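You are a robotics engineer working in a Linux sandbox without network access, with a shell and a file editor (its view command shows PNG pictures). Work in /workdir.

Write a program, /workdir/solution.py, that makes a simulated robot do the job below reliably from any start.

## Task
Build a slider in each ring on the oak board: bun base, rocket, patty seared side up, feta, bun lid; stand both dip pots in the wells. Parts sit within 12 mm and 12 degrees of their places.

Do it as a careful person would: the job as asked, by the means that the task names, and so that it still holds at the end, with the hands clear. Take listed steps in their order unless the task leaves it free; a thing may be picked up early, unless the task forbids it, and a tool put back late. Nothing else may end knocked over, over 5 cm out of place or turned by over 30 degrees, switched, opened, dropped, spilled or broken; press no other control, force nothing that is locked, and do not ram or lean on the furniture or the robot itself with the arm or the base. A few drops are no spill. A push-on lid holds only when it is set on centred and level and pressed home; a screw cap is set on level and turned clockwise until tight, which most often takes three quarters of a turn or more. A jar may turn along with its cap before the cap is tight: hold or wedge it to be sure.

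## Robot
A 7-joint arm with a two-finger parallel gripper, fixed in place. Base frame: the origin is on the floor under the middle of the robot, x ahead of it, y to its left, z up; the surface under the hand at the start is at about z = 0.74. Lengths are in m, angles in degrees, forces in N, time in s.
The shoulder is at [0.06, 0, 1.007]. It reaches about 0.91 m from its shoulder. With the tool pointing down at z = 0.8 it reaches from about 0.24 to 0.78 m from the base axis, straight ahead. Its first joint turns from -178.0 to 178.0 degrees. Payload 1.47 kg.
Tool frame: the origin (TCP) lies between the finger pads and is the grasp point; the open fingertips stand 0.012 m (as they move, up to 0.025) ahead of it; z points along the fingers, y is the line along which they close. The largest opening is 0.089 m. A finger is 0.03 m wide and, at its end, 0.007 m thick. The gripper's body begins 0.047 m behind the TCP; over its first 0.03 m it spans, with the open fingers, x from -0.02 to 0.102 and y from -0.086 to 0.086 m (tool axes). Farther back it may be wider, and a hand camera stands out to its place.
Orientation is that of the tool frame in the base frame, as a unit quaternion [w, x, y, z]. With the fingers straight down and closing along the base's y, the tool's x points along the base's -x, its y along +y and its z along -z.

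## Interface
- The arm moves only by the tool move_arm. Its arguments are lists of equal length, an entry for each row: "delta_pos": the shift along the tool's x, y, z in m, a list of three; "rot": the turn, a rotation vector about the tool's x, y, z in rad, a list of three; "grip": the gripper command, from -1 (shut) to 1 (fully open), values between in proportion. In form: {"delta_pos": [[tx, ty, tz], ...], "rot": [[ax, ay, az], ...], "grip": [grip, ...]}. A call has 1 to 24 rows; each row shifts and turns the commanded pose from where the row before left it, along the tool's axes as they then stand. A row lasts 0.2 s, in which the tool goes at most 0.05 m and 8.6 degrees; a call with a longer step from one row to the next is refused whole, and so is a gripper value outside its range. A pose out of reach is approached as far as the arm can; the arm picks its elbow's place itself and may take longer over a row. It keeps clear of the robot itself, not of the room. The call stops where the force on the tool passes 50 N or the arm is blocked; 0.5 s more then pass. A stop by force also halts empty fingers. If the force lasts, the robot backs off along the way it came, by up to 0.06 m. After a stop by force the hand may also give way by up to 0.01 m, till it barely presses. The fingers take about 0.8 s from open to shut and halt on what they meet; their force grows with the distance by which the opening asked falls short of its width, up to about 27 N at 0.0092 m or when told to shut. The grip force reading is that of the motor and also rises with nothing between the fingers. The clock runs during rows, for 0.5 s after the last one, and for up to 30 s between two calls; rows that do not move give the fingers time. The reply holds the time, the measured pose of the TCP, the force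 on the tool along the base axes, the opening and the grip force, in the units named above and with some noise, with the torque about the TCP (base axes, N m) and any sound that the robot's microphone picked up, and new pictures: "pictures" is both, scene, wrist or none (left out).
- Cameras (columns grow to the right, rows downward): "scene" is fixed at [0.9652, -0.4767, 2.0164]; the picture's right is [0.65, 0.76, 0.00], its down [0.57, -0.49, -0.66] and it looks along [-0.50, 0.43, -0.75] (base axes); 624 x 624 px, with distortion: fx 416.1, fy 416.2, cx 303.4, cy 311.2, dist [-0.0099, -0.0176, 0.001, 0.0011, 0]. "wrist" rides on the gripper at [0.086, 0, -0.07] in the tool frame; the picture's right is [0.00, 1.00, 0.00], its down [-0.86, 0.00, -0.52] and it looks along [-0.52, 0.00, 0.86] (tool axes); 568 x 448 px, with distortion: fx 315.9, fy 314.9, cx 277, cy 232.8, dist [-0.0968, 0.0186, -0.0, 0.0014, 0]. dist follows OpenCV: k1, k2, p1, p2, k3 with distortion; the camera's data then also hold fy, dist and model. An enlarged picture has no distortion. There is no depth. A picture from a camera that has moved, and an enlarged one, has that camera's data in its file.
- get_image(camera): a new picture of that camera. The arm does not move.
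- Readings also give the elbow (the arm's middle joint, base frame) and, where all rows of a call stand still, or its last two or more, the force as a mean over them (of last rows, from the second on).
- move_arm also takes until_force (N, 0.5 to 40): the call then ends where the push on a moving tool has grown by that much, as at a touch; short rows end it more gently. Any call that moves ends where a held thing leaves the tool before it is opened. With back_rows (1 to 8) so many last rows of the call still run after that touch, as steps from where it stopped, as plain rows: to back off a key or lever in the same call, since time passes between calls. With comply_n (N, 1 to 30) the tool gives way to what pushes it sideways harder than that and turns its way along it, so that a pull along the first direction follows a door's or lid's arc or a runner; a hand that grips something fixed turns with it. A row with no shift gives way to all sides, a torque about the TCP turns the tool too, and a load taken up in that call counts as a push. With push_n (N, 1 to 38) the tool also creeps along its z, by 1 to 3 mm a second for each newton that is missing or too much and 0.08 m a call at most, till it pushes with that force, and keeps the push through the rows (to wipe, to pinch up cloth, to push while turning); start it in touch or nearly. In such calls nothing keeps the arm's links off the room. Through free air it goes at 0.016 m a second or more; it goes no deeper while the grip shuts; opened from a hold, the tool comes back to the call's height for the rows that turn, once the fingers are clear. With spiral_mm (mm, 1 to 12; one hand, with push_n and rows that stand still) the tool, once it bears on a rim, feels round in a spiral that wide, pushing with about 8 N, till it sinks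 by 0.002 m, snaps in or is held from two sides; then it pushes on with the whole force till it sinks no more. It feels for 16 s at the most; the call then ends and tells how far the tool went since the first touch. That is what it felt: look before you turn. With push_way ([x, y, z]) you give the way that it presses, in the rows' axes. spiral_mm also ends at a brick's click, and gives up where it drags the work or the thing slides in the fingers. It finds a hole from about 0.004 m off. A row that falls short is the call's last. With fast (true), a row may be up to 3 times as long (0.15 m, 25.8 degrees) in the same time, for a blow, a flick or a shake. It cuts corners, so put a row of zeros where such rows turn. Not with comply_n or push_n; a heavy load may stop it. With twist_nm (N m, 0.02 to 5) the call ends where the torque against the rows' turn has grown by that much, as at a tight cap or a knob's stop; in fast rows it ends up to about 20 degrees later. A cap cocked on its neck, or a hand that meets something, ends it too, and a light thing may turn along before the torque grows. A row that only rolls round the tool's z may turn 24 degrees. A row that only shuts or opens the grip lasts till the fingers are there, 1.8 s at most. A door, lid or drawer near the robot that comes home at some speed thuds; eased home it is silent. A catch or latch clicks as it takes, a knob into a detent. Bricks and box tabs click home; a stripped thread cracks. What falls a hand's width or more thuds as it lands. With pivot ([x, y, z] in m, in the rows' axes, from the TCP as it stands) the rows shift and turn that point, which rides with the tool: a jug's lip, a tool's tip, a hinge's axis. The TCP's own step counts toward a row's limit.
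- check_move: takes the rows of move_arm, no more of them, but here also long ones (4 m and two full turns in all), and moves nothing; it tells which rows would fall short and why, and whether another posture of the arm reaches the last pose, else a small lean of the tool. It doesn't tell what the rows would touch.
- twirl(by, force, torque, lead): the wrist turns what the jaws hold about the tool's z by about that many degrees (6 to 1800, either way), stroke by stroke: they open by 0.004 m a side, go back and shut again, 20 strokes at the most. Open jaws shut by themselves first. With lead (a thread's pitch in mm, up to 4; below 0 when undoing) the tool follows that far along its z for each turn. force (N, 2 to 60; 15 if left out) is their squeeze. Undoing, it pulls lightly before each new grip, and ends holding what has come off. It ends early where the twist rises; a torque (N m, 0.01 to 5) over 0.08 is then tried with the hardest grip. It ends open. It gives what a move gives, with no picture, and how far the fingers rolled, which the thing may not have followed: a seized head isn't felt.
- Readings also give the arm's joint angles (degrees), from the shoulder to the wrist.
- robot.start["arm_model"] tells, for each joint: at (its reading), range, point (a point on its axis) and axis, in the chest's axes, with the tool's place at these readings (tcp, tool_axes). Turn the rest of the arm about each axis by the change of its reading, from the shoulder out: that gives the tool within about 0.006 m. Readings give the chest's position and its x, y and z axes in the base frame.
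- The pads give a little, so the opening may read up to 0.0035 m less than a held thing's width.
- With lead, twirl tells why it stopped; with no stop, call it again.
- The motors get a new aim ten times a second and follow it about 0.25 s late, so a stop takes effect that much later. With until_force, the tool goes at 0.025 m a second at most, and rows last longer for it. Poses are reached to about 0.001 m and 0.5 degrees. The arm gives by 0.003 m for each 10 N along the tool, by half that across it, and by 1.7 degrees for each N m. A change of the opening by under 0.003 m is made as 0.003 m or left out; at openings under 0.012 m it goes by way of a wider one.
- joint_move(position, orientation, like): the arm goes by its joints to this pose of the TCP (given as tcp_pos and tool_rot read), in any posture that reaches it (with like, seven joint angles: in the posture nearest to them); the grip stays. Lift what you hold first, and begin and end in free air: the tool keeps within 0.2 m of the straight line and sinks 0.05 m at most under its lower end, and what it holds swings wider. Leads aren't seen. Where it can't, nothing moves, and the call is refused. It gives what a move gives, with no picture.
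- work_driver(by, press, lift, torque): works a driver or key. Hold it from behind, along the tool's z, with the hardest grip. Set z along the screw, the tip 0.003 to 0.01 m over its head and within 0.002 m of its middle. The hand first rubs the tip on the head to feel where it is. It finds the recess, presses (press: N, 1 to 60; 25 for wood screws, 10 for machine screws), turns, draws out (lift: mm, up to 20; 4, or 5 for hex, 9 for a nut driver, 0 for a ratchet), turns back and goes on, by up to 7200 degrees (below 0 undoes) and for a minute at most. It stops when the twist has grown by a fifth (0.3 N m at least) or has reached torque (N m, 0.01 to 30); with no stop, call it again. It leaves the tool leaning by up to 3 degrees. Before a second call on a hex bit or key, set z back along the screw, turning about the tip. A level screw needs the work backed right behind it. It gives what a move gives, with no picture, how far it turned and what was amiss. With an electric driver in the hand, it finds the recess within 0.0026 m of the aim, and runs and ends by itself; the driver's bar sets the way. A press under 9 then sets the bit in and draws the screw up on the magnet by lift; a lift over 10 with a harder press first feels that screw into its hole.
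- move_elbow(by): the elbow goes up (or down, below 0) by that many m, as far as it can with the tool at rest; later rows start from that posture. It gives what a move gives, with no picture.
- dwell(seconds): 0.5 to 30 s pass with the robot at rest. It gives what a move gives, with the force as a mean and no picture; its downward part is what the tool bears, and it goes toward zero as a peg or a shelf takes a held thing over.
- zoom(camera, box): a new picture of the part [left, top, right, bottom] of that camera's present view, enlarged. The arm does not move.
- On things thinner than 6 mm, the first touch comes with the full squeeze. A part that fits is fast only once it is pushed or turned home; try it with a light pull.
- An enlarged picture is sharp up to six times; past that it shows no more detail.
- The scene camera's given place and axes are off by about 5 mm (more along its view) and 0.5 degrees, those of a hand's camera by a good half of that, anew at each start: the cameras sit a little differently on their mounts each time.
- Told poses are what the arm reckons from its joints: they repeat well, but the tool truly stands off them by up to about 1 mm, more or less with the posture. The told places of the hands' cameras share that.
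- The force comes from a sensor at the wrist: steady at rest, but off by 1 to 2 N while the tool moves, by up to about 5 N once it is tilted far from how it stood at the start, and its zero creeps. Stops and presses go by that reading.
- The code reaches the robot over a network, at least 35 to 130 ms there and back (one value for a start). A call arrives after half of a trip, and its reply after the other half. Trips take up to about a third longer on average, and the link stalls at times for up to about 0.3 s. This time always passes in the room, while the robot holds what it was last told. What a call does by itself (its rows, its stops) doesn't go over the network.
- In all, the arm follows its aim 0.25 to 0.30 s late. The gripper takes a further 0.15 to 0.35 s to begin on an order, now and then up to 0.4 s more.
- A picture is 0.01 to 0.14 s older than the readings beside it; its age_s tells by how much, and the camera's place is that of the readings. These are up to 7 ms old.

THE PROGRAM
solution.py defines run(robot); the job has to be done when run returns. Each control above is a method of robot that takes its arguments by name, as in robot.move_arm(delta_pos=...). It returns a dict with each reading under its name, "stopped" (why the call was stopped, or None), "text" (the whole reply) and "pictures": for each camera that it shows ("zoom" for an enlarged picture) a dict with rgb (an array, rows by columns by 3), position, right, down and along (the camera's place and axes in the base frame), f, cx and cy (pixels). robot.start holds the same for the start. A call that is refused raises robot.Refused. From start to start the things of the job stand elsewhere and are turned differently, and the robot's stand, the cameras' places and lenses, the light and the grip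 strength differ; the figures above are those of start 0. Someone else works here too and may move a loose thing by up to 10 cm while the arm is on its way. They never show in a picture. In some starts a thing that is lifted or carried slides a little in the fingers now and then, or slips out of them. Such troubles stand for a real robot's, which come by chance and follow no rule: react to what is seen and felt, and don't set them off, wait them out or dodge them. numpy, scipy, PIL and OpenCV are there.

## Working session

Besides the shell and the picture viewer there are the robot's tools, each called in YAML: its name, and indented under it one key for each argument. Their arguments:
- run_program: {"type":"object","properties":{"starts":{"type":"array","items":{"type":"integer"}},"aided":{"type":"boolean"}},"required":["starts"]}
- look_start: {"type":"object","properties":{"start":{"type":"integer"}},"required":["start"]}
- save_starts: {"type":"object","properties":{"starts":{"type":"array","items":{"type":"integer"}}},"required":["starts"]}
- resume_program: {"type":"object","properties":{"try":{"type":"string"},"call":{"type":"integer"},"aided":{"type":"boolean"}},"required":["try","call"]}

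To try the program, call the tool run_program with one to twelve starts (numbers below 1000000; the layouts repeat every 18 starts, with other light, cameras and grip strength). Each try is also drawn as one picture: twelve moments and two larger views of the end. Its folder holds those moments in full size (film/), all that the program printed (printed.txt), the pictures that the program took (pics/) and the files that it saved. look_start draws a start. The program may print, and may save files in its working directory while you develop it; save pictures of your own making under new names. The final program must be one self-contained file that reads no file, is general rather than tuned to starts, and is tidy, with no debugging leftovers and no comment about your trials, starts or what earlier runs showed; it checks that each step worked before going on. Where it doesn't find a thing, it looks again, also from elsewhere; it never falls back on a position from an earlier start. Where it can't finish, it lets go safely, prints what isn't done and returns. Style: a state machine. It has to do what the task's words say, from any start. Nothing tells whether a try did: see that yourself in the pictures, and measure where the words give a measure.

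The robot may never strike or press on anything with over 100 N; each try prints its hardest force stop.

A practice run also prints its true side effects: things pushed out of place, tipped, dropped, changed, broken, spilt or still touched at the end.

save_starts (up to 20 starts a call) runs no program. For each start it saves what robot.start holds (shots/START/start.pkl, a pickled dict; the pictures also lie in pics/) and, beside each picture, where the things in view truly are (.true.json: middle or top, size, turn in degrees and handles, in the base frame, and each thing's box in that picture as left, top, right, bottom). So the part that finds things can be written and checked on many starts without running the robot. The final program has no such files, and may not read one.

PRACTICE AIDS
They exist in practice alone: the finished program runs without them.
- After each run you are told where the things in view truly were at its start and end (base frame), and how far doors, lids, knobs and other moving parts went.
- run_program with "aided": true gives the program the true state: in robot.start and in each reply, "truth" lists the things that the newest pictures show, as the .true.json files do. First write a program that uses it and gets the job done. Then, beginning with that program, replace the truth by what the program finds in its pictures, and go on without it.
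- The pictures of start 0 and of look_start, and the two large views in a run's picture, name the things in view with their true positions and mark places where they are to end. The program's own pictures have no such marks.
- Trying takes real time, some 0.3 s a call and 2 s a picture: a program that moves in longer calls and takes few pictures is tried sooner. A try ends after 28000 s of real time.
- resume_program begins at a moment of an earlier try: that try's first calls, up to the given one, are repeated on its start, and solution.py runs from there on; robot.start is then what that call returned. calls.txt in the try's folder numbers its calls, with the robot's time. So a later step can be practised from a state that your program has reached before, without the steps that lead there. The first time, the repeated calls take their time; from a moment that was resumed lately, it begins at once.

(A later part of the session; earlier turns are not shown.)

View /workdir/tmp/scene0.png

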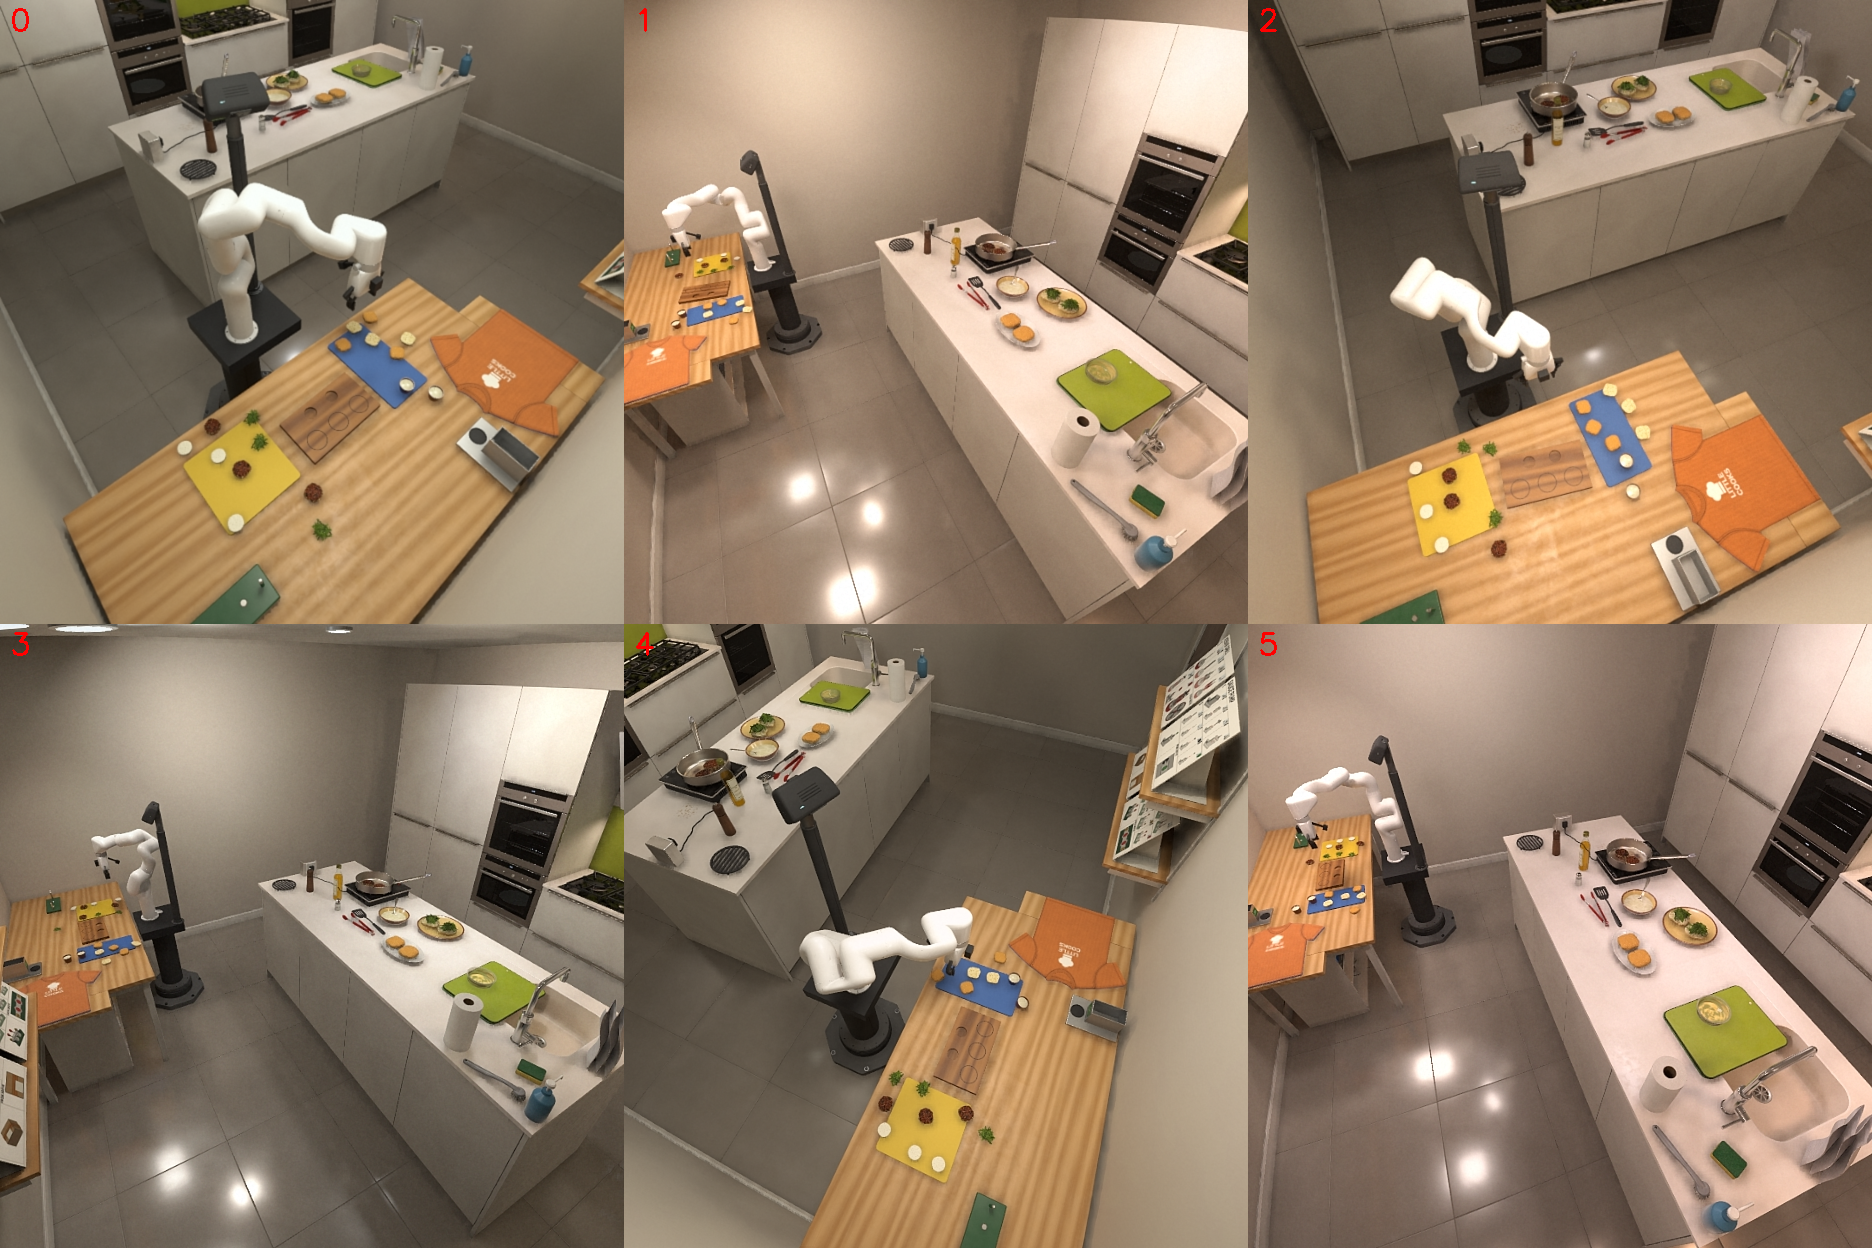

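View /workdir/tmp/wrist0.png

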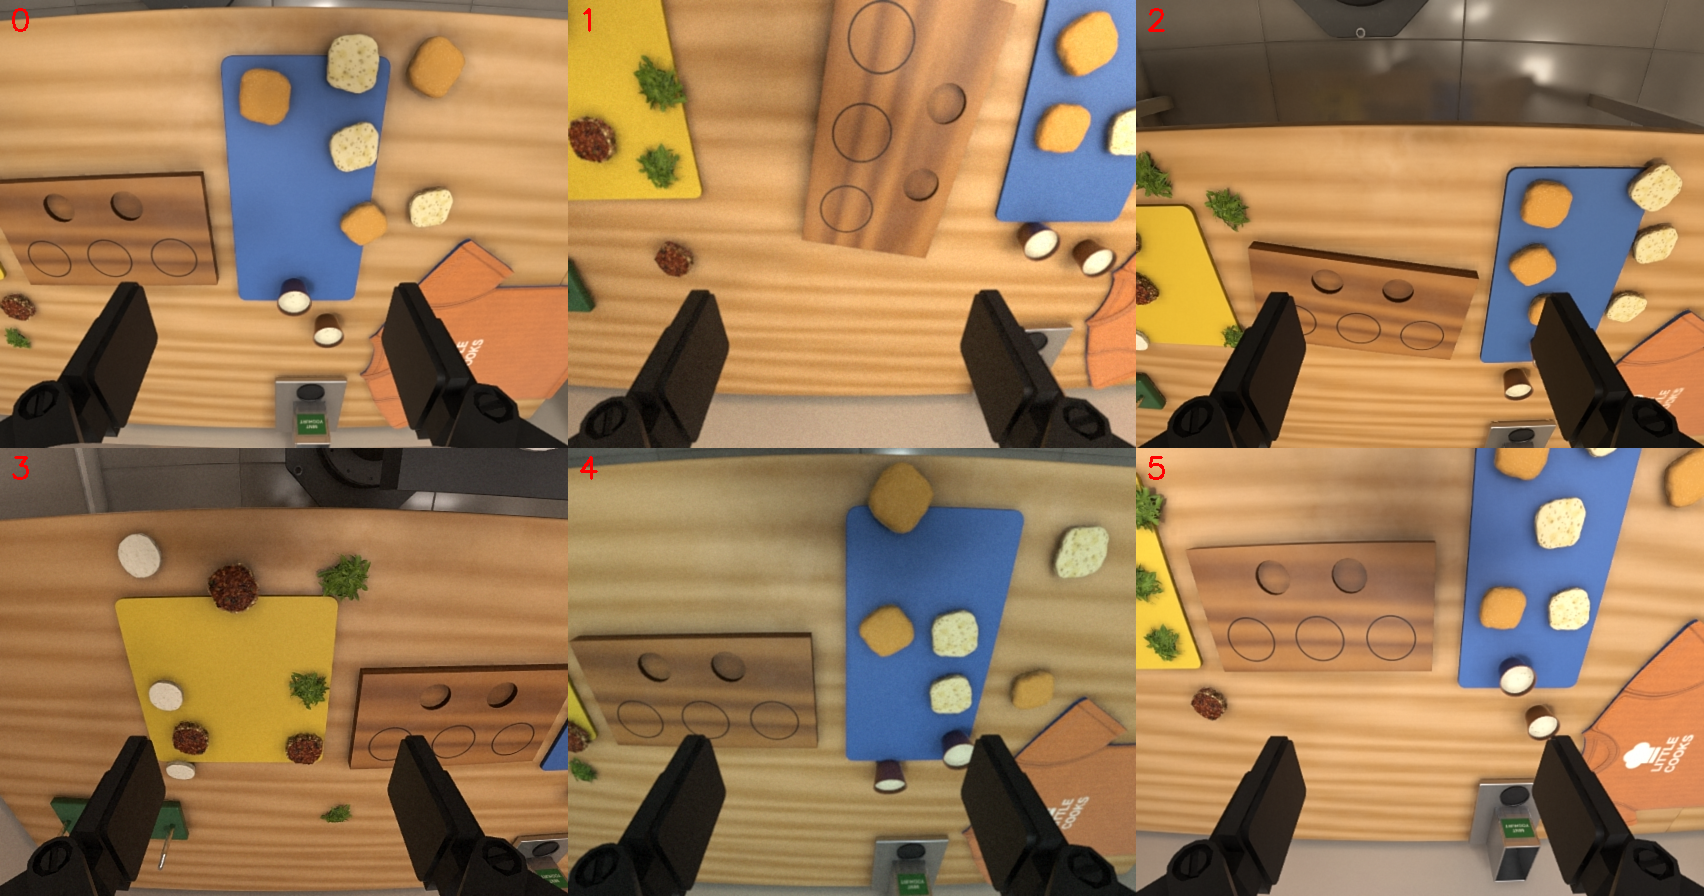

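View /workdir/tmp/wrist1.png

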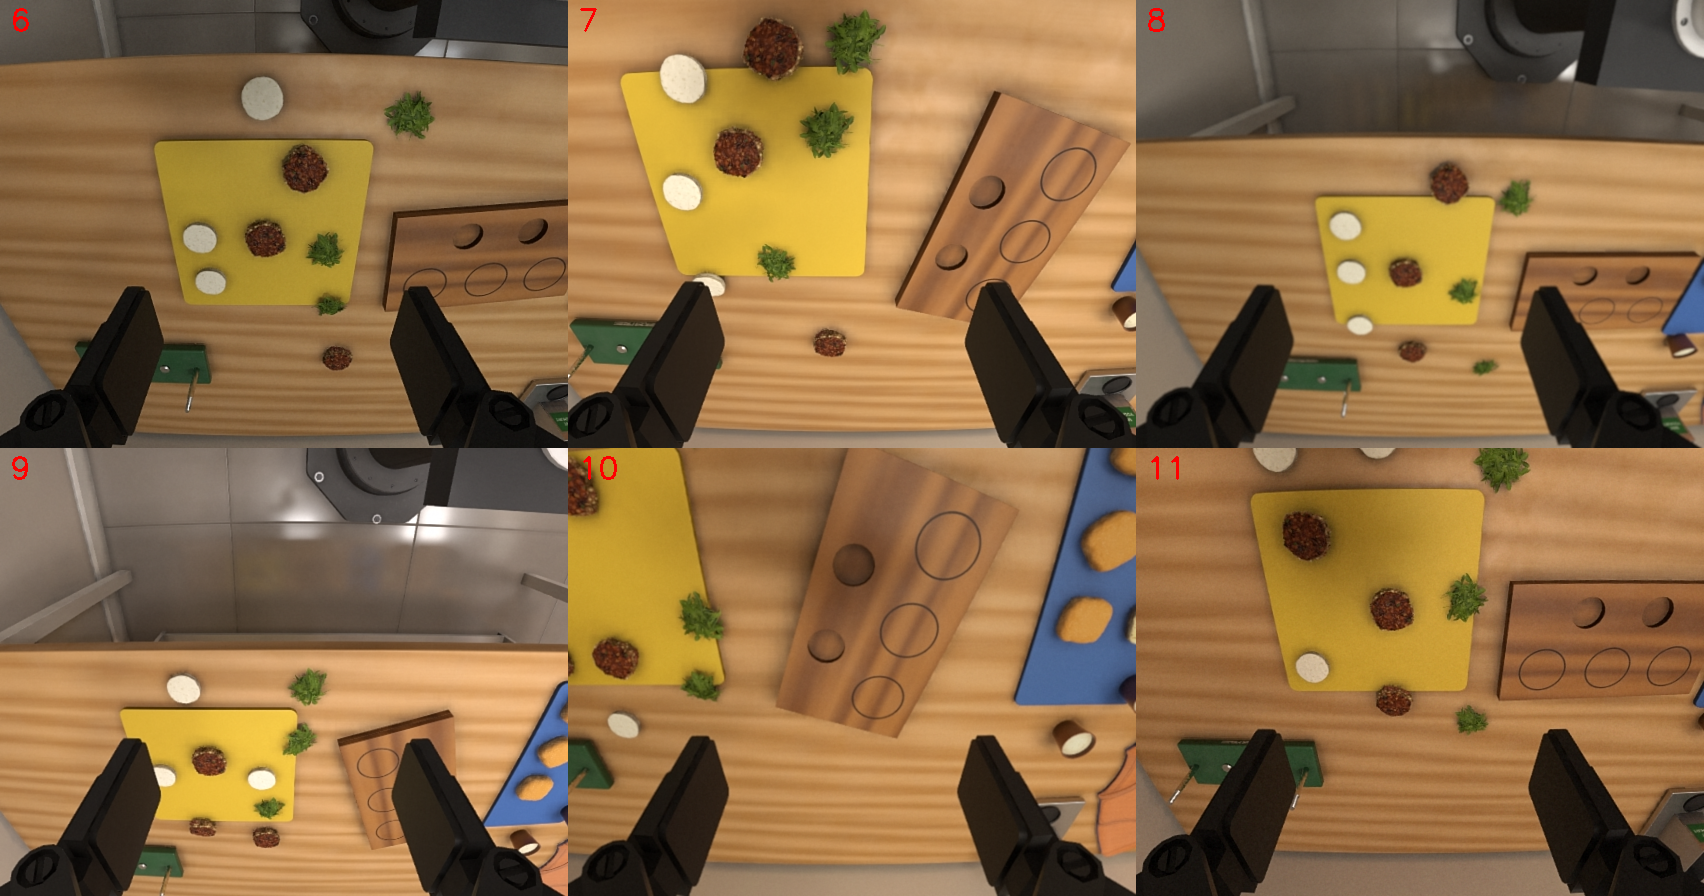

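View /workdir/tmp/wrist2.png

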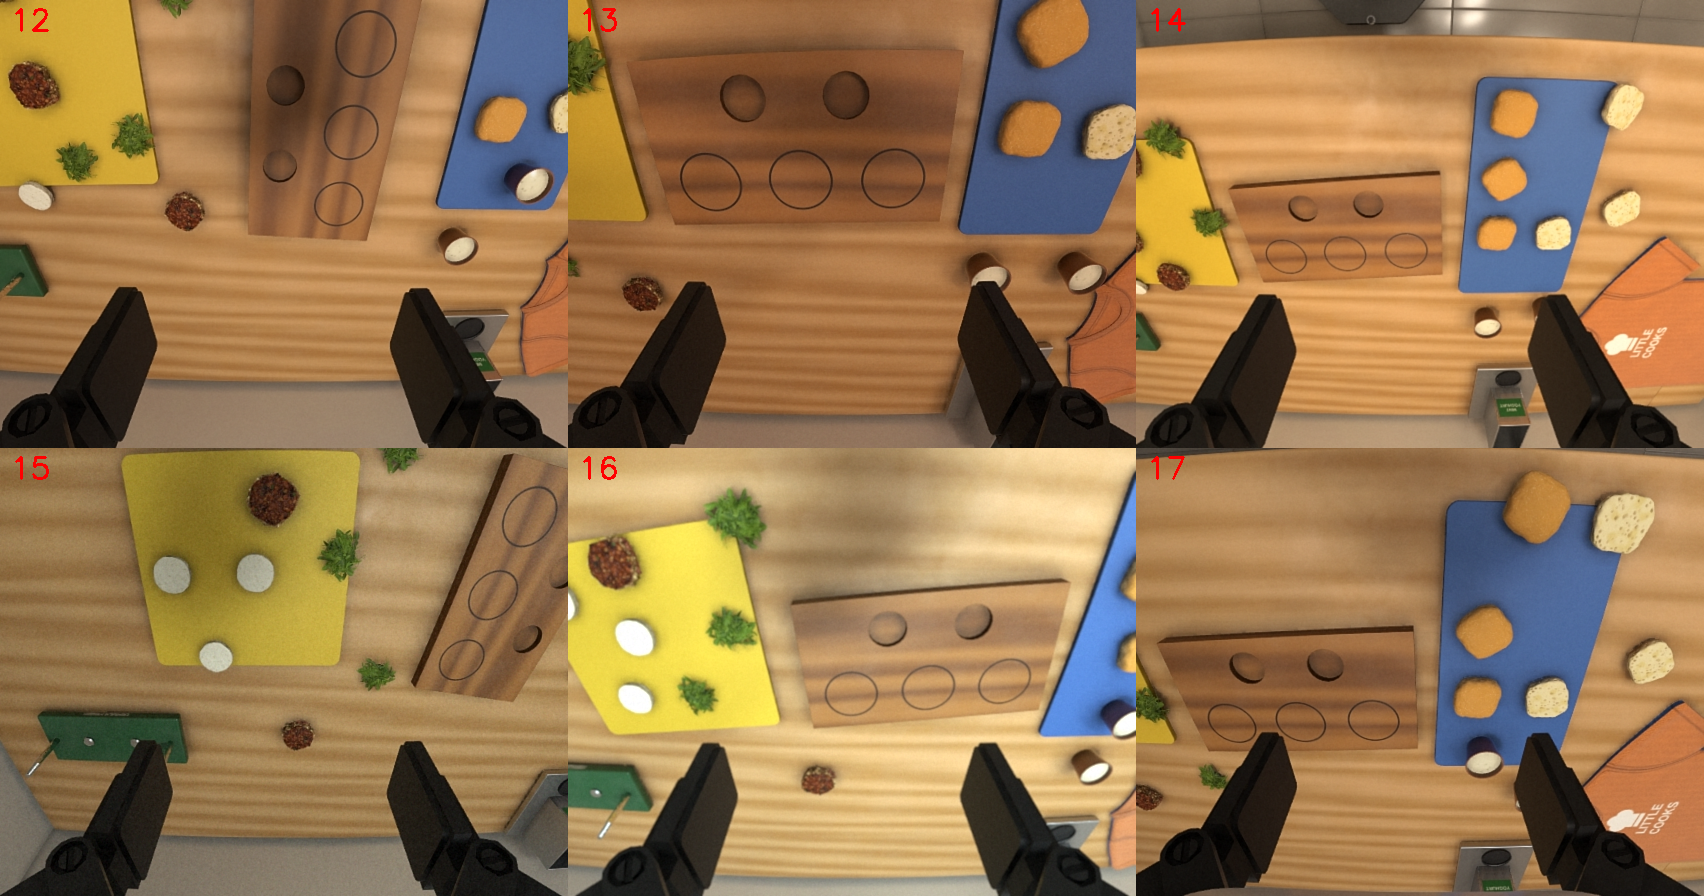

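look_start:
  start: 9

```text
time_s: 0.0
tcp_pos: [0.2433, -0.309, 1.0378]
tool_rot: [0.0, 0.0, 1.0, 0.0]
ft_force: [0.0, 0.0, 0.0]
wrist_torque: [0.0, 0.0, 0.0]
width: 0.0889
gripper_force: 0.0
joint angles: [-58.5, -23.3, -0.7, 128.1, -0.3, 75.2, 120.9]
elbow: [0.0239, 0.0569, 1.297]
chest position: [-0.0002, -0.0, 1.0069]
chest axes: [[1.0, 0.0004, 0.0], [-0.0004, 1.0, 0.0], [0.0, 0.0, 1.0]]
pictures: runs/002_start9/pics/000_scene.png, runs/002_start9/pics/000_wrist.png
```

View /workdir/runs/002_start9/pics/000_scene.png

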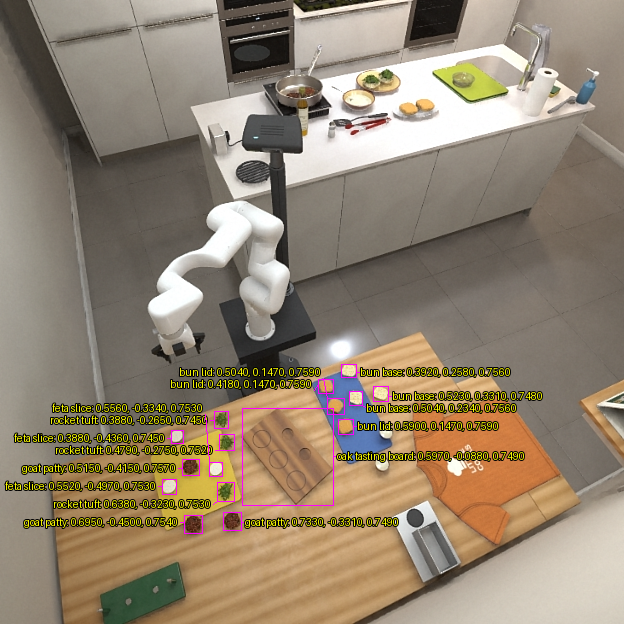

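```bash
cd /workdir; cat > tmp/a.py <<'E'
import json,pickle
for s in range(18):
    d=pickle.load(open(f'shots/{s}/start.pkl','rb'))
    w=d['pictures']['wrist']
    print(s,w['f'],w['fy'],w['cx'],w['cy'],w['dist'],w['right'],w['along'], w['position']-d['tcp_pos'])
names=set()
for s in range(18):
  for c in('scene','wrist'):
    t=json.load(open(f'shots/{s}/pics/000_{c}.true.json'))
    for th in t['things']:
        names.add((th['name'],tuple(th['size']),tuple(sorted(th))))
    if set(t)!={'time_s','things'}: print(t.keys())
for n in names: print(n)
E
python3 tmp/a.py; ls runs runs/*
```

```text
0 315.9 314.9 277.0 232.8 [-0.0968  0.0186 -0.      0.0014  0.    ] [-1.4e-03  1.0e+00  8.0e-04] [ 0.5205  0.0013 -0.8539] [-0.0872 -0.0003  0.069 ]
1 315.9 314.9 277.0 232.8 [-0.0968  0.0186 -0.      0.0014  0.    ] [-0.0014  1.     -0.0014] [ 5.160e-01 -5.000e-04 -8.566e-01] [-0.0861 -0.0006  0.0693]
2 315.9 314.9 277.0 232.8 [-0.0968  0.0186 -0.      0.0014  0.    ] [-0.0013  1.     -0.    ] [ 5.166e-01  6.000e-04 -8.562e-01] [-0.0861  0.0006  0.0692]
3 315.9 314.9 277.0 232.8 [-0.0968  0.0186 -0.      0.0014  0.    ] [-3.e-04  1.e+00  8.e-04] [ 5.178e-01  8.000e-04 -8.555e-01] [-0.087   0.0005  0.0691]
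4 315.9 314.9 277.0 232.8 [-0.0968  0.0186 -0.      0.0014  0.    ] [ 5.e-04  1.e+00 -5.e-04] [ 5.176e-01 -7.000e-04 -8.556e-01] [-0.0872 -0.0001  0.0692]
5 315.9 314.9 277.0 232.8 [-0.0968  0.0186 -0.      0.0014  0.    ] [-1.0e-04  1.0e+00 -1.2e-03] [ 0.5176 -0.0009 -0.8556] [-0.0872  0.0002  0.0695]
6 315.9 314.9 277.0 232.8 [-0.0968  0.0186 -0.      0.0014  0.    ] [ 1.0e-04  1.0e+00 -2.2e-03] [ 0.518  -0.002  -0.8554] [-0.0855 -0.0002  0.0694]
7 315.9 314.9 277.0 232.8 [-0.0968  0.0186 -0.      0.0014  0.    ] [-3.e-04  1.e+00  6.e-04] [ 5.162e-01  7.000e-04 -8.564e-01] [-0.0865  0.0006  0.0691]
8 315.9 314.9 277.0 232.8 [-0.0968  0.0186 -0.      0.0014  0.    ] [-5.0e-04  1.0e+00  1.8e-03] [ 0.518   0.0017 -0.8554] [-0.087   0.0004  0.0692]
9 315.9 314.9 277.0 232.8 [-0.0968  0.0186 -0.      0.0014  0.    ] [ 2.e-04  1.e+00 -0.e+00] [ 5.180e-01 -2.000e-04 -8.554e-01] [-0.0861 -0.0007  0.0693]
10 315.9 314.9 277.0 232.8 [-0.0968  0.0186 -0.      0.0014  0.    ] [1.3e-03 1.0e+00 7.0e-04] [ 5.155e-01 -1.000e-04 -8.569e-01] [-0.0867  0.      0.0694]
11 315.9 314.9 277.0 232.8 [-0.0968  0.0186 -0.      0.0014  0.    ] [-8.0e-04  1.0e+00  1.6e-03] [ 0.5163  0.0018 -0.8564] [-0.0862  0.0009  0.0694]
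12 315.9 314.9 277.0 232.8 [-0.0968  0.0186 -0.      0.0014  0.    ] [-2.3e-03  1.0e+00 -7.0e-04] [ 5.174e-01  7.000e-04 -8.557e-01] [-0.0863  0.0007  0.0693]
13 315.9 314.9 277.0 232.8 [-0.0968  0.0186 -0.      0.0014  0.    ] [-6.0e-04  1.0e+00  1.2e-03] [ 0.5165  0.0014 -0.8563] [-0.086   0.0006  0.0693]
14 315.9 314.9 277.0 232.8 [-0.0968  0.0186 -0.      0.0014  0.    ] [2.e-04 1.e+00 1.e-04] [ 0.5179  0.     -0.8555] [-0.086  -0.0012  0.0689]
15 315.9 314.9 277.0 232.8 [-0.0968  0.0186 -0.      0.0014  0.    ] [-1.2e-03  1.0e+00 -7.0e-04] [ 5.169e-01 -1.000e-04 -8.560e-01] [-0.0852 -0.0012  0.0679]
16 315.9 314.9 277.0 232.8 [-0.0968  0.0186 -0.      0.0014  0.    ] [-1.1e-03  1.0e+00  1.0e-04] [ 5.167e-01  6.000e-04 -8.562e-01] [-0.0874 -0.0002  0.0691]
17 315.9 314.9 277.0 232.8 [-0.0968  0.0186 -0.      0.0014  0.    ] [-6.0e-04  1.0e+00  1.9e-03] [ 0.5185  0.0019 -0.8551] [-0.0852 -0.0009  0.069 ]
('bun base', (0.054, 0.054, 0.016), ('centre', 'foot_top_z', 'name', 'size', 'tilt', 'yaw'))
('rocket tuft', (0.05, 0.05, 0.01), ('box', 'centre', 'foot_top_z', 'name', 'size', 'tilt', 'yaw'))
('goat patty', (0.052, 0.052, 0.018), ('centre', 'foot_top_z', 'name', 'size', 'tilt', 'yaw'))
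('bun lid', (0.054, 0.054, 0.022), ('box', 'centre', 'foot_top_z', 'name', 'size', 'tilt', 'yaw'))
('feta slice', (0.044, 0.044, 0.011), ('box', 'centre', 'foot_top_z', 'name', 'size', 'tilt', 'yaw'))
('rocket tuft', (0.05, 0.05, 0.01), ('centre', 'foot_top_z', 'name', 'size', 'tilt', 'yaw'))
('oak tasting board', (0.3, 0.17, 0.018), ('box', 'centre', 'foot_top_z', 'name', 'size', 'tilt', 'yaw'))
('bun lid', (0.054, 0.054, 0.022), ('centre', 'foot_top_z', 'name', 'size', 'tilt', 'yaw'))
('feta slice', (0.044, 0.044, 0.011), ('centre', 'foot_top_z', 'name', 'size', 'tilt', 'yaw'))
('bun board', (0.18, 0.34, 0.008), ('box', 'centre', 'foot_top_z', 'name', 'size', 'tilt', 'yaw'))
('dip pot', (0.05, 0.05, 0.036), ('box', 'centre', 'foot_top_z', 'name', 'size', 'tilt', 'yaw'))
('goat patty', (0.052, 0.052, 0.018), ('box', 'centre', 'foot_top_z', 'name', 'size', 'tilt', 'yaw'))
('bun base', (0.054, 0.054, 0.016), ('box', 'centre', 'foot_top_z', 'name', 'size', 'tilt', 'yaw'))
runs:
002_start9

runs/002_start9:
pics
```

```bash
cd /workdir; mkdir -p dev; cat > dev/base.py <<'E'
import numpy as np, cv2, pickle
from scipy.spatial.transform import Rotation as Rot
np.set_printoptions(precision=4, suppress=True, linewidth=200)
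def quat_R(q): return Rot.from_quat([q[1],q[2],q[3],q[0]]).as_matrix()
def R_quat(R):
    x,y,z,w=Rot.from_matrix(R).as_quat(); return [float(w),float(x),float(y),float(z)]
def tool_R(yaw, lean=0.0):
    "yaw: direction of tool x (camera side), deg; lean: fingers swing toward camera side"
    return Rot.from_euler('z',yaw,degrees=True).as_matrix()@Rot.from_euler('y',-lean,degrees=True).as_matrix()@np.diag([1.,-1,-1])
def gcmd(w): return float(np.clip(2*w/0.089-1,-1,1))
class A:
    def __init__(s,robot):
        s.r=robot; s.last=robot.start; s.grip=1.0; s.upd(robot.start); s.shots=[]
    def upd(s,r):
        if 'tcp_pos' in r:
            s.last=r; s.p=np.array(r['tcp_pos'],float); s.R=quat_R(r['tool_rot'])
        return r
    def rows(s,p,R,step=0.04,astep=7.5):
        d=np.asarray(p)-s.p; rv=Rot.from_matrix(s.R.T@R).as_rotvec()
        n=int(max(1,np.ceil(np.linalg.norm(d)/step),np.ceil(np.degrees(np.linalg.norm(rv))/astep)))
        dp=[];rr=[]
        for i in range(n):
            Ri=s.R@Rot.from_rotvec(rv*i/n).as_matrix()
            dp.append((Ri.T@d/n).tolist()); rr.append((rv/n).tolist())
        return dp,rr
    def go(s,p,R=None,step=0.04,**k):
        R=s.R if R is None else R
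        dp,rr=s.rows(p,R,step)
        for i in range(0,len(dp),24):
            r=s.upd(s.r.move_arm(delta_pos=dp[i:i+24],rot=rr[i:i+24],grip=[s.grip]*len(dp[i:i+24]),**k))
            if r['stopped']: break
        return r
    def width(s,w,n=1):
        s.grip=gcmd(w)
        return s.upd(s.r.move_arm(delta_pos=[[0,0,0]]*n,rot=[[0,0,0]]*n,grip=[s.grip]*n))
    def pic(s,tag='',cam='wrist'):
        r=s.r.get_image(camera=cam); p=r['pictures'][cam]
        s.shots.append(dict(tag=tag,pic=p,p=s.p,R=s.R,truth=r.get('truth'),width=s.last['width']))
        return r
    def zoom(s,box,tag='',cam='wrist'):
        r=s.r.zoom(camera=cam,box=box); p=r['pictures']['zoom']
        s.shots.append(dict(tag=tag,pic=p,p=s.p,R=s.R,truth=r.get('truth'),width=s.last['width']))
        return r
    def save(s): pickle.dump(s.shots,open('shots.pkl','wb'))
    def show(s,t=''):
        r=s.last; print(t,'t',r['time_s'],'p',s.p,'F',r['ft_force'],'w',r['width'],'gf',r['gripper_force'],'J',r['joint angles'],r['stopped'])
E
cat dev/base.py > solution.py; cat >> solution.py <<'E'
def run(robot):
    a=A(robot)
    T=robot.start['truth']
    print(type(T), str(T)[:300])
    r=a.upd(robot.joint_move(position=[0.42,0,1.10],orientation=R_quat(tool_R(0,31)),like=[0,-20,0,90,0,80,0])); print(r['text']); print(r.keys())
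    r=a.pic('top'); print(r['text'][:600]); print(r.keys())
    r=a.zoom([184,124,384,324],'z'); print({k:(v if k!='rgb' else v.shape) for k,v in r['pictures']['zoom'].items()})
    a.width(0.0); a.show('closed'); a.pic('topclosed')
    # free-air grip readings
    for w in [0.089,0.07,0.06,0.055,0.052,0.051,0.050,0.049,0.044,0.03,0.06]:
        a.width(w); a.show(f'w{w}')
    print(a.last['text'])
    # fingertip offsets
    a.go([0.38,0.05,0.80],tool_R(0)); a.show('low')
    for w in [0.089,0.075,0.065,0.054,0.044,0.03,0.0]:
        a.width(w)
        a.go([0.38,0.05,0.772],tool_R(0)); 
        r=a.upd(robot.dwell(seconds=0.5)); a.show('pre')
        r=a.go([0.38,0.05,0.748],tool_R(0),step=0.001,until_force=2.5); a.show(f'touch {w}')
        r=a.upd(robot.dwell(seconds=0.5)); a.show('   dwell')
        a.go([0.38,0.05,0.775],tool_R(0))
    print(r['text'])
    a.width(0.075)
    a.go([0.38,0.05,0.90],tool_R(0))
    for name,xy in [('base',(0.422,0.347)),('lid',(0.336,0.427)),('pot',(0.64,0.30)),('well',(0.51,0.06)),('rocket',(0.467,-0.217)),('patty',(0.502,-0.31)),('feta',(0.423,-0.34))]:
        yaw=np.degrees(np.arctan2(xy[1],xy[0]-.06))
        a.go([xy[0],xy[1],0.85],tool_R(yaw)); a.show(name)
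        a.pic(name)
        a.zoom([177,50,377,250],name+'z')
    a.save()
E
```

```text
(no output)
```

run_program:
  starts: [0]
  aided: true

```text
start 0: the program ran to its end; ended at 100 s after 82 calls; force stops 0; side effects: none; picture: runs/003_start0/film.png
truly, at the start (base frame, m): oak tasting board middle [0.545, 0.02, 0.749], turned -89.0 degrees; bun base middle [0.334, 0.337, 0.756], turned 170.0 degrees; bun base middle [0.422, 0.347, 0.756], turned -83.0 degrees; bun base middle [0.503, 0.459, 0.748], turned -90.0 degrees; rocket tuft middle [0.384, -0.185, 0.753], turned -33.0 degrees; rocket tuft middle [0.467, -0.217, 0.753], turned -23.0 degrees; rocket tuft middle [0.781, -0.234, 0.745], turned -130.0 degrees; goat patty middle [0.327, -0.301, 0.749], turned -64.0 degrees; goat patty middle [0.502, -0.31, 0.757], turned -163.0 degrees; goat patty middle [0.693, -0.186, 0.749], turned 19.0 degrees; feta slice middle [0.423, -0.34, 0.753], turned 79.0 degrees; feta slice middle [0.33, -0.406, 0.745], turned 66.0 degrees; feta slice middle [0.615, -0.408, 0.753], turned 63.0 degrees; bun lid middle [0.368, 0.247, 0.759], turned 170.0 degrees; bun lid middle [0.336, 0.427, 0.751], turned -28.0 degrees; bun lid middle [0.523, 0.373, 0.759], turned -138.0 degrees
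truly, at the end (base frame, m): oak tasting board middle [0.545, 0.02, 0.749], turned -89.0 degrees; bun base middle [0.334, 0.337, 0.756], turned 170.0 degrees; bun base middle [0.422, 0.347, 0.756], turned -83.0 degrees; bun base middle [0.503, 0.459, 0.748], turned -90.0 degrees; rocket tuft middle [0.384, -0.185, 0.753], turned -33.0 degrees; rocket tuft middle [0.467, -0.217, 0.753], turned -23.0 degrees; rocket tuft middle [0.781, -0.234, 0.745], turned -130.0 degrees; goat patty middle [0.327, -0.301, 0.749], turned -64.0 degrees; goat patty middle [0.502, -0.31, 0.757], turned -163.0 degrees; goat patty middle [0.693, -0.186, 0.749], turned 19.0 degrees; feta slice middle [0.423, -0.34, 0.753], turned 79.0 degrees; feta slice middle [0.33, -0.406, 0.745], turned 66.0 degrees; feta slice middle [0.615, -0.408, 0.753], turned 63.0 degrees; bun lid middle [0.368, 0.247, 0.759], turned 170.0 degrees; bun lid middle [0.336, 0.427, 0.751], turned -28.0 degrees; bun lid middle [0.523, 0.373, 0.759], turned -138.0 degrees
line, as far along as the tool got
   dwell t 65.1 p [0.3802 0.0496 0.7639] F [0.3, -0.3, 0.1] w 0.044 gf 0.0 J [87.3, -2.8, -80.1, 158.8, -7.3, 21.7, 14.0] None
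pre t 68.9 p [0.3806 0.05   0.7729] F [0.1, -0.2, -0.1] w 0.0299 gf 0.1 J [79.4, -7.7, -74.1, 158.3, -18.0, 24.8, 21.7] None
touch 0.03 t 71.3 p [0.3804 0.0494 0.7651] F [-0.3, -0.3, 1.4] w 0.0299 gf 0.0 J [86.2, -3.7, -79.4, 158.7, -9.6, 22.2, 15.6] stopped in row 9: the force on the tool changed by as much as was asked; the commanded pose now lies on the row's line, as far along as the tool got
   dwell t 72.3 p [0.3804 0.0496 0.7651] F [-0.1, -0.5, 0.7] w 0.0299 gf 0.0 J [86.2, -3.7, -79.4, 158.7, -9.6, 22.2, 15.6] None
pre t 76.4 p [0.3795 0.0495 0.7726] F [0.0, -0.3, -0.1] w 0.0 gf 21.5 J [79.3, -7.5, -73.9, 158.2, -18.1, 25.2, 21.9] None
touch 0.0 t 78.9 p [0.3798 0.0491 0.7645] F [-0.1, 0.0, -0.4] w 0.0 gf 22.0 J [88.1, -4.3, -81.8, 158.8, -11.6, 22.2, 17.0] stopped in row 10: the force on the tool changed by as much as was asked; the commanded pose now lies on the row's line, as far along as the tool got
   dwell t 80.0 p [0.3798 0.0493 0.7645] F [-0.1, 0.1, 0.1] w 0.0 gf 21.7 J [88.2, -4.3, -81.8, 158.8, -11.6, 22.1, 16.9] None
time_s: 80.0
tcp_pos: [0.3798, 0.0493, 0.7645]
tool_rot: [0.0, 1.0, 0.002, 0.001]
ft_force: [-0.1, 0.1, 0.1]
mean force: [-0.05, 0.18, 0.19]
wrist_torque: [-0.01, -0.01, 0.0]
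width: 0.0
gripper_force: 21.7
joint angles: [88.2, -4.3, -81.8, 158.8, -11.6, 22.1, 16.9]
elbow: [0.1108, -0.0161, 1.3]
chest position: [-0.0, -0.0, 1.0069]
chest axes: [[1.0, 0.0, 0.0], [0.0, 1.0, 0.0], [0.0, 0.0, 1.0]]
base t 86.1 p [0.4227 0.3471 0.8474] F [0.1, -0.7, 0.0] w 0.0748 gf 0.1 J [87.0, 21.4, -45.8, 117.9, 19.7, 49.2, -13.6] None
lid t 87.5 p [0.3367 0.4269 0.8517] F [0.2, -0.4, 0.0] w 0.0748 gf 0.0 J [95.7, 20.0, -41.1, 117.4, 17.6, 48.2, -12.6] None
pot t 90.8 p [0.639  0.3009 0.8496] F [-0.1, 0.1, -0.2] w 0.0748 gf 0.1 J [53.3, 50.2, -40.7, 73.2, 32.7, 68.2, -16.5] None
well t 93.9 p [0.5099 0.06   0.8495] F [0.1, 0.0, 0.0] w 0.0748 gf 0.1 J [72.5, 16.4, -66.4, 129.2, 21.3, 46.0, -15.6] None
rocket t 96.4 p [ 0.4673 -0.2181  0.8508] F [-0.1, -0.1, 0.0] w 0.0748 gf 0.0 J [39.1, 22.2, -69.9, 126.7, 28.1, 49.0, -20.8] None
patty t 97.8 p [ 0.502  -0.3092  0.8504] F [-0.1, -0.3, -0.1] w 0.0748 gf 0.0 J [16.4, 36.0, -59.4, 108.2, 36.6, 57.1, -23.8] None
feta t 99.9 p [ 0.4224 -0.3411  0.8504] F [-0.1, -0.2, 0.2] w 0.0748 gf 0.0 J [17.2, 30.9, -66.1, 118.1, 35.6, 54.1, -25.3] None
```

```bash
cd /workdir; ls runs/003_start0 runs/003_start0/pics; cut -c1-260 runs/003_start0/printed.txt | head -90
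```

```text
runs/003_start0:
calls.txt
film
film.png
pics
printed.txt
shots.pkl
solution.py

runs/003_start0/pics:
000_scene.json
000_scene.png
000_wrist.json
000_wrist.png
002_wrist.json
002_wrist.png
003_zoom.json
003_zoom.png
006_wrist.json
006_wrist.png
076_wrist.json
076_wrist.png
077_zoom.json
077_zoom.png
079_wrist.json
079_wrist.png
080_zoom.json
080_zoom.png
083_wrist.json
083_wrist.png
084_zoom.json
084_zoom.png
087_wrist.json
087_wrist.png
088_zoom.json
088_zoom.png
090_wrist.json
090_wrist.png
091_zoom.json
091_zoom.png
093_wrist.json
093_wrist.png
094_zoom.json
094_zoom.png
097_wrist.json
097_wrist.png
098_zoom.json
098_zoom.png
<class 'list'> [{'name': 'oak tasting board', 'centre': [0.545, 0.02, 0.749], 'size': [0.3, 0.17, 0.018], 'yaw': -89.0, 'tilt': 0, 'foot_top_z': [0.74, 0.758]}, {'name': 'bun base', 'centre': [0.334, 0.337, 0.756], 'size': [0.054, 0.054, 0.016], 'yaw': 170.0, 
time_s: 4.2
tcp_pos: [0.4198, -0.0005, 1.0993]
tool_rot: [0.001, 0.963, -0.001, 0.268]
ft_force: [0.1, 0.4, 0.5]
wrist_torque: [-0.04, 0.05, -0.03]
width: 0.0889
gripper_force: 0.1
joint angles: [47.8, -58.4, -30.0, 143.0, -42.1, 65.1, 33.9]
elbow: [-0.072, -0.1851, 1.1989]
chest position: [-0.0, -0.0, 1.0069]
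chest axes: [[1.0, 0.0, 0.0], [0.0, 1.0, 0.0], [0.0, 0.0, 1.0]]
dict_keys(['stopped', 'text', 'time_s', 'tcp_pos', 'tool_rot', 'ft_force', 'wrist_torque', 'width', 'gripper_force', 'joint angles', 'elbow', 'chest position', 'chest axes', 'truth', 'pictures'])
taken
dict_keys(['stopped', 'text', 'taken', 'truth', 'pictures'])
{'position': array([ 0.4571, -0.0003,  1.2035]), 'right': array([-0.0028, -1.    ,  0.0019]), 'down': array([-1.    ,  0.0028, -0.0022]), 'along': array([ 0.0022, -0.0019, -1.    ]), 'f': 689.3, 'cx': 268.4, 'cy': 243.3, 'age_s': 0.029, 'rgb': (447, 568, 3)}
closed t 6.4 p [ 0.4199 -0.0005  1.0996] F [0.1, 0.3, 0.6] w 0.0 gf 21.4 J [47.8, -58.4, -30.0, 142.9, -42.0, 65.1, 33.9] None
w0.089 t 8.2 p [ 0.4199 -0.0005  1.0995] F [0.0, 0.4, 0.4] w 0.0889 gf 0.0 J [47.8, -58.4, -30.0, 142.9, -42.0, 65.1, 33.9] None
w0.07 t 9.6 p [ 0.4199 -0.0005  1.0995] F [0.1, 0.3, 0.6] w 0.07 gf 0.0 J [47.8, -58.4, -30.0, 142.9, -42.0, 65.1, 33.9] None
w0.06 t 10.8 p [ 0.4199 -0.0005  1.0996] F [0.1, 0.4, 0.5] w 0.0601 gf 0.1 J [47.8, -58.4, -30.0, 142.9, -42.0, 65.1, 33.9] None
w0.055 t 12.0 p [ 0.4199 -0.0005  1.0996] F [0.1, 0.4, 0.6] w 0.0548 gf 0.1 J [47.8, -58.4, -30.0, 142.9, -42.0, 65.1, 33.9] None
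w0.052 t 13.4 p [ 0.4199 -0.0005  1.0996] F [0.2, 0.4, 0.5] w 0.0519 gf 0.1 J [47.8, -58.4, -30.0, 142.9, -42.0, 65.1, 33.9] None
w0.051 t 14.2 p [ 0.4199 -0.0005  1.0996] F [0.2, 0.3, 0.6] w 0.0519 gf 0.2 J [47.8, -58.4, -30.0, 142.9, -42.0, 65.1, 33.9] None
w0.05 t 15.5 p [ 0.4199 -0.0005  1.0996] F [0.0, 0.3, 0.5] w 0.0488 gf 0.0 J [47.8, -58.4, -30.0, 142.9, -42.0, 65.1, 33.9] None
w0.049 t 16.4 p [ 0.4199 -0.0005  1.0995] F [0.0, 0.3, 0.5] w 0.0488 gf 0.1 J [47.8, -58.4, -30.0, 142.9, -42.0, 65.1, 33.9] None
w0.044 t 17.6 p [ 0.4199 -0.0005  1.0995] F [0.2, 0.3, 0.5] w 0.044 gf 0.1 J [47.8, -58.4, -30.0, 142.9, -42.0, 65.1, 33.9] None
w0.03 t 18.8 p [ 0.4199 -0.0005  1.0996] F [0.1, 0.4, 0.5] w 0.0299 gf 0.0 J [47.8, -58.4, -30.0, 142.9, -42.0, 65.1, 33.9] None
w0.06 t 20.2 p [ 0.4199 -0.0005  1.0995] F [0.0, 0.3, 0.5] w 0.0601 gf 0.0 J [47.8, -58.4, -30.0, 142.9, -42.0, 65.1, 33.9] None
time_s: 20.2
tcp_pos: [0.4199, -0.0005, 1.0995]
tool_rot: [0.002, 0.963, -0.001, 0.268]
ft_force: [0.0, 0.3, 0.5]
mean force: [0.14, 0.27, 0.49]
wrist_torque: [-0.02, 0.04, -0.02]
width: 0.0601
gripper_force: 0.0
joint angles: [47.8, -58.4, -30.0, 142.9, -42.0, 65.1, 33.9]
elbow: [-0.072, -0.1851, 1.1989]
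joints allow a turn about the tool's z of: [200.0, -230.0]
chest position: [-0.0, -0.0, 1.0069]
chest axes: [[1.0, 0.0, 0.0], [0.0, 1.0, 0.0], [0.0, 0.0, 1.0]]
low t 22.5 p [0.3789 0.0511 0.8002] F [0.0, -0.3, -0.2] w 0.0601 gf 0.0 J [72.0, -19.4, -68.0, 156.8, -31.9, 35.2, 32.1] None
pre t 26.0 p [0.3804 0.0499 0.7728] F [0.3, 0.0, 0.0] w 0.0889 gf 0.1 J [83.6, -10.3, -79.5, 158.1, -23.8, 25.6, 25.7] None
touch 0.089 t 30.9 p [0.38   0.0506 0.7524] F [0.2, -0.3, 0.2] w 0.0889 gf 0.0 J [112.4, -8.6, -108.5, 158.1, -23.5, 20.6, 26.1] stopped in row 22: the force on the tool changed by as much as was asked; the commanded pose now lies on the row's line, as far alo
   dwell t 32.0 p [0.38   0.0506 0.7524] F [0.3, -0.2, -0.1] w 0.0889 gf 0.1 J [112.3, -8.6, -108.5, 158.2, -23.5, 20.6, 26.1] None
pre t 36.1 p [0.3797 0.0506 0.7724] F [0.0, -0.3, -0.1] w 0.0748 gf 0.1 J [81.7, -8.7, -76.9, 158.3, -20.1, 25.1, 23.2] None
touch 0.075 t 40.0 p [0.3795 0.0499 0.7575] F [-0.3, 0.0, 0.5] w 0.0748 gf 0.0 J [88.5, 4.6, -76.9, 158.8, 12.9, 20.7, -0.5] stopped in row 16: the force on the tool changed by as much as was asked; the commanded pose now lies on the row's line, as far along a
   dwell t 41.0 p [0.3795 0.0499 0.7575] F [-0.2, 0.1, 0.2] w 0.0748 gf 0.2 J [88.5, 4.6, -76.9, 158.8, 12.9, 20.7, -0.5] None
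pre t 45.1 p [0.3799 0.0494 0.7722] F [0.0, 0.0, 0.0] w 0.0649 gf 0.1 J [75.0, -6.4, -69.3, 158.6, -14.0, 24.4, 18.9] None
touch 0.065 t 48.6 p [0.3796 0.0497 0.76  ] F [-0.3, -0.4, 1.5] w 0.0651 gf 0.1 J [81.8, 0.9, -72.5, 159.0, 2.6, 20.9, 7.1] stopped in row 15: the force on the tool changed by as much as was asked; the commanded pose now lies on the row's line, as far along as
   dwell t 49.7 p [0.3796 0.0497 0.7601] F [-0.5, -0.4, 1.0] w 0.0651 gf 0.8 J [81.8, 0.9, -72.5, 159.0, 2.6, 20.9, 7.0] None
pre t 53.5 p [0.3798 0.0493 0.7725] F [0.2, -0.1, -0.4] w 0.0539 gf 0.1 J [77.5, -7.2, -72.1, 158.5, -16.5, 24.6, 20.6] None
touch 0.054 t 56.4 p [0.3802 0.0497 0.7624] F [0.2, -0.1, 0.8] w 0.0539 gf 0.0 J [86.3, -1.0, -78.1, 158.9, -2.5, 21.3, 10.6] stopped in row 12: the force on the tool changed by as much as was asked; the commanded pose now lies on the row's line, as far along 
   dwell t 57.5 p [0.3802 0.0497 0.7624] F [0.3, -0.1, 0.5] w 0.0539 gf 0.2 J [86.3, -1.0, -78.1, 158.9, -2.6, 21.3, 10.6] None
pre t 61.3 p [0.3802 0.0497 0.7728] F [0.1, 0.0, 0.0] w 0.044 gf 0.1 J [78.8, -7.7, -73.7, 158.4, -17.7, 24.7, 21.5] None
touch 0.044 t 64.0 p [0.3802 0.0495 0.7639] F [-0.1, -0.5, 0.9] w 0.044 gf 0.1 J [87.4, -2.7, -80.1, 158.8, -7.3, 21.8, 14.0] stopped in row 11: the force on the tool changed by as much as was asked; the commanded pose now lies on the row's line, as far along 
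   dwell t 65.1 p [0.3802 0.0496 0.7639] F [0.3, -0.3, 0.1] w 0.044 gf 0.0 J [87.3, -2.8, -80.1, 158.8, -7.3, 21.7, 14.0] None
pre t 68.9 p [0.3806 0.05   0.7729] F [0.1, -0.2, -0.1] w 0.0299 gf 0.1 J [79.4, -7.7, -74.1, 158.3, -18.0, 24.8, 21.7] None
touch 0.03 t 71.3 p [0.3804 0.0494 0.7651] F [-0.3, -0.3, 1.4] w 0.0299 gf 0.0 J [86.2, -3.7, -79.4, 158.7, -9.6, 22.2, 15.6] stopped in row 9: the force on the tool changed by as much as was asked; the commanded pose now lies on the row's line, as far along a
   dwell t 72.3 p [0.3804 0.0496 0.7651] F [-0.1, -0.5, 0.7] w 0.0299 gf 0.0 J [86.2, -3.7, -79.4, 158.7, -9.6, 22.2, 15.6] None
pre t 76.4 p [0.3795 0.0495 0.7726] F [0.0, -0.3, -0.1] w 0.0 gf 21.5 J [79.3, -7.5, -73.9, 158.2, -18.1, 25.2, 21.9] None
touch 0.0 t 78.9 p [0.3798 0.0491 0.7645] F [-0.1, 0.0, -0.4] w 0.0 gf 22.0 J [88.1, -4.3, -81.8, 158.8, -11.6, 22.2, 17.0] stopped in row 10: the force on the tool changed by as much as was asked; the commanded pose now lies on the row's line, as far along as
   dwell t 80.0 p [0.3798 0.0493 0.7645] F [-0.1, 0.1, 0.1] w 0.0 gf 21.7 J [88.2, -4.3, -81.8, 158.8, -11.6, 22.1, 16.9] None
time_s: 80.0
tcp_pos: [0.3798, 0.0493, 0.7645]
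tool_rot: [0.0, 1.0, 0.002, 0.001]
ft_force: [-0.1, 0.1, 0.1]
mean force: [-0.05, 0.18, 0.19]
wrist_torque: [-0.01, -0.01, 0.0]
width: 0.0
gripper_force: 21.7
joint angles: [88.2, -4.3, -81.8, 158.8, -11.6, 22.1, 16.9]
elbow: [0.1108, -0.0161, 1.3]
chest position: [-0.0, -0.0, 1.0069]
chest axes: [[1.0, 0.0, 0.0], [0.0, 1.0, 0.0], [0.0, 0.0, 1.0]]
base t 86.1 p [0.4227 0.3471 0.8474] F [0.1, -0.7, 0.0] w 0.0748 gf 0.1 J [87.0, 21.4, -45.8, 117.9, 19.7, 49.2, -13.6] None
lid t 87.5 p [0.3367 0.4269 0.8517] F [0.2, -0.4, 0.0] w 0.0748 gf 0.0 J [95.7, 20.0, -41.1, 117.4, 17.6, 48.2, -12.6] None
pot t 90.8 p [0.639  0.3009 0.8496] F [-0.1, 0.1, -0.2] w 0.0748 gf 0.1 J [53.3, 50.2, -40.7, 73.2, 32.7, 68.2, -16.5] None
well t 93.9 p [0.5099 0.06   0.8495] F [0.1, 0.0, 0.0] w 0.0748 gf 0.1 J [72.5, 16.4, -66.4, 129.2, 21.3, 46.0, -15.6] None
rocket t 96.4 p [ 0.4673 -0.2181  0.8508] F [-0.1, -0.1, 0.0] w 0.0748 gf 0.0 J [39.1, 22.2, -69.9, 126.7, 28.1, 49.0, -20.8] None
patty t 97.8 p [ 0.502  -0.3092  0.8504] F [-0.1, -0.3, -0.1] w 0.0748 gf 0.0 J [16.4, 36.0, -59.4, 108.2, 36.6, 57.1, -23.8] None
feta t 99.9 p [ 0.4224 -0.3411  0.8504] F [-0.1, -0.2, 0.2] w 0.0748 gf 0.0 J [17.2, 30.9, -66.1, 118.1, 35.6, 54.1, -25.3] None
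```

```bash
cd /workdir; cat > dev/mont.py <<'E'
import sys,cv2,numpy as np
def mont(files,out,cols=3,scale=1.0):
    ims=[cv2.imread(f) if isinstance(f,str) else f for f in files]
    h=max(i.shape[0] for i in ims); w=max(i.shape[1] for i in ims)
    ims=[cv2.copyMakeBorder(i,0,h-i.shape[0],0,w-i.shape[1],0) for i in ims]
    while len(ims)%cols: ims.append(np.zeros_like(ims[0]))
    m=np.vstack([np.hstack(ims[i:i+cols]) for i in range(0,len(ims),cols)])
    if scale!=1: m=cv2.resize(m,None,fx=scale,fy=scale,interpolation=cv2.INTER_AREA)
    cv2.imwrite(out,m)
if __name__=='__main__':
    mont(sys.argv[3:],sys.argv[1],int(sys.argv[2]))
E
cd runs/003_start0/pics; python3 /workdir/dev/mont.py /workdir/tmp/m1.png 3 002_wrist.png 003_zoom.png 006_wrist.png 076_wrist.png 079_wrist.png 083_wrist.png; python3 /workdir/dev/mont.py /workdir/tmp/m2.png 3 077_zoom.png 080_zoom.png 084_zoom.png 088_zoom.png 091_zoom.png 094_zoom.png
```

```text
(no output)
```

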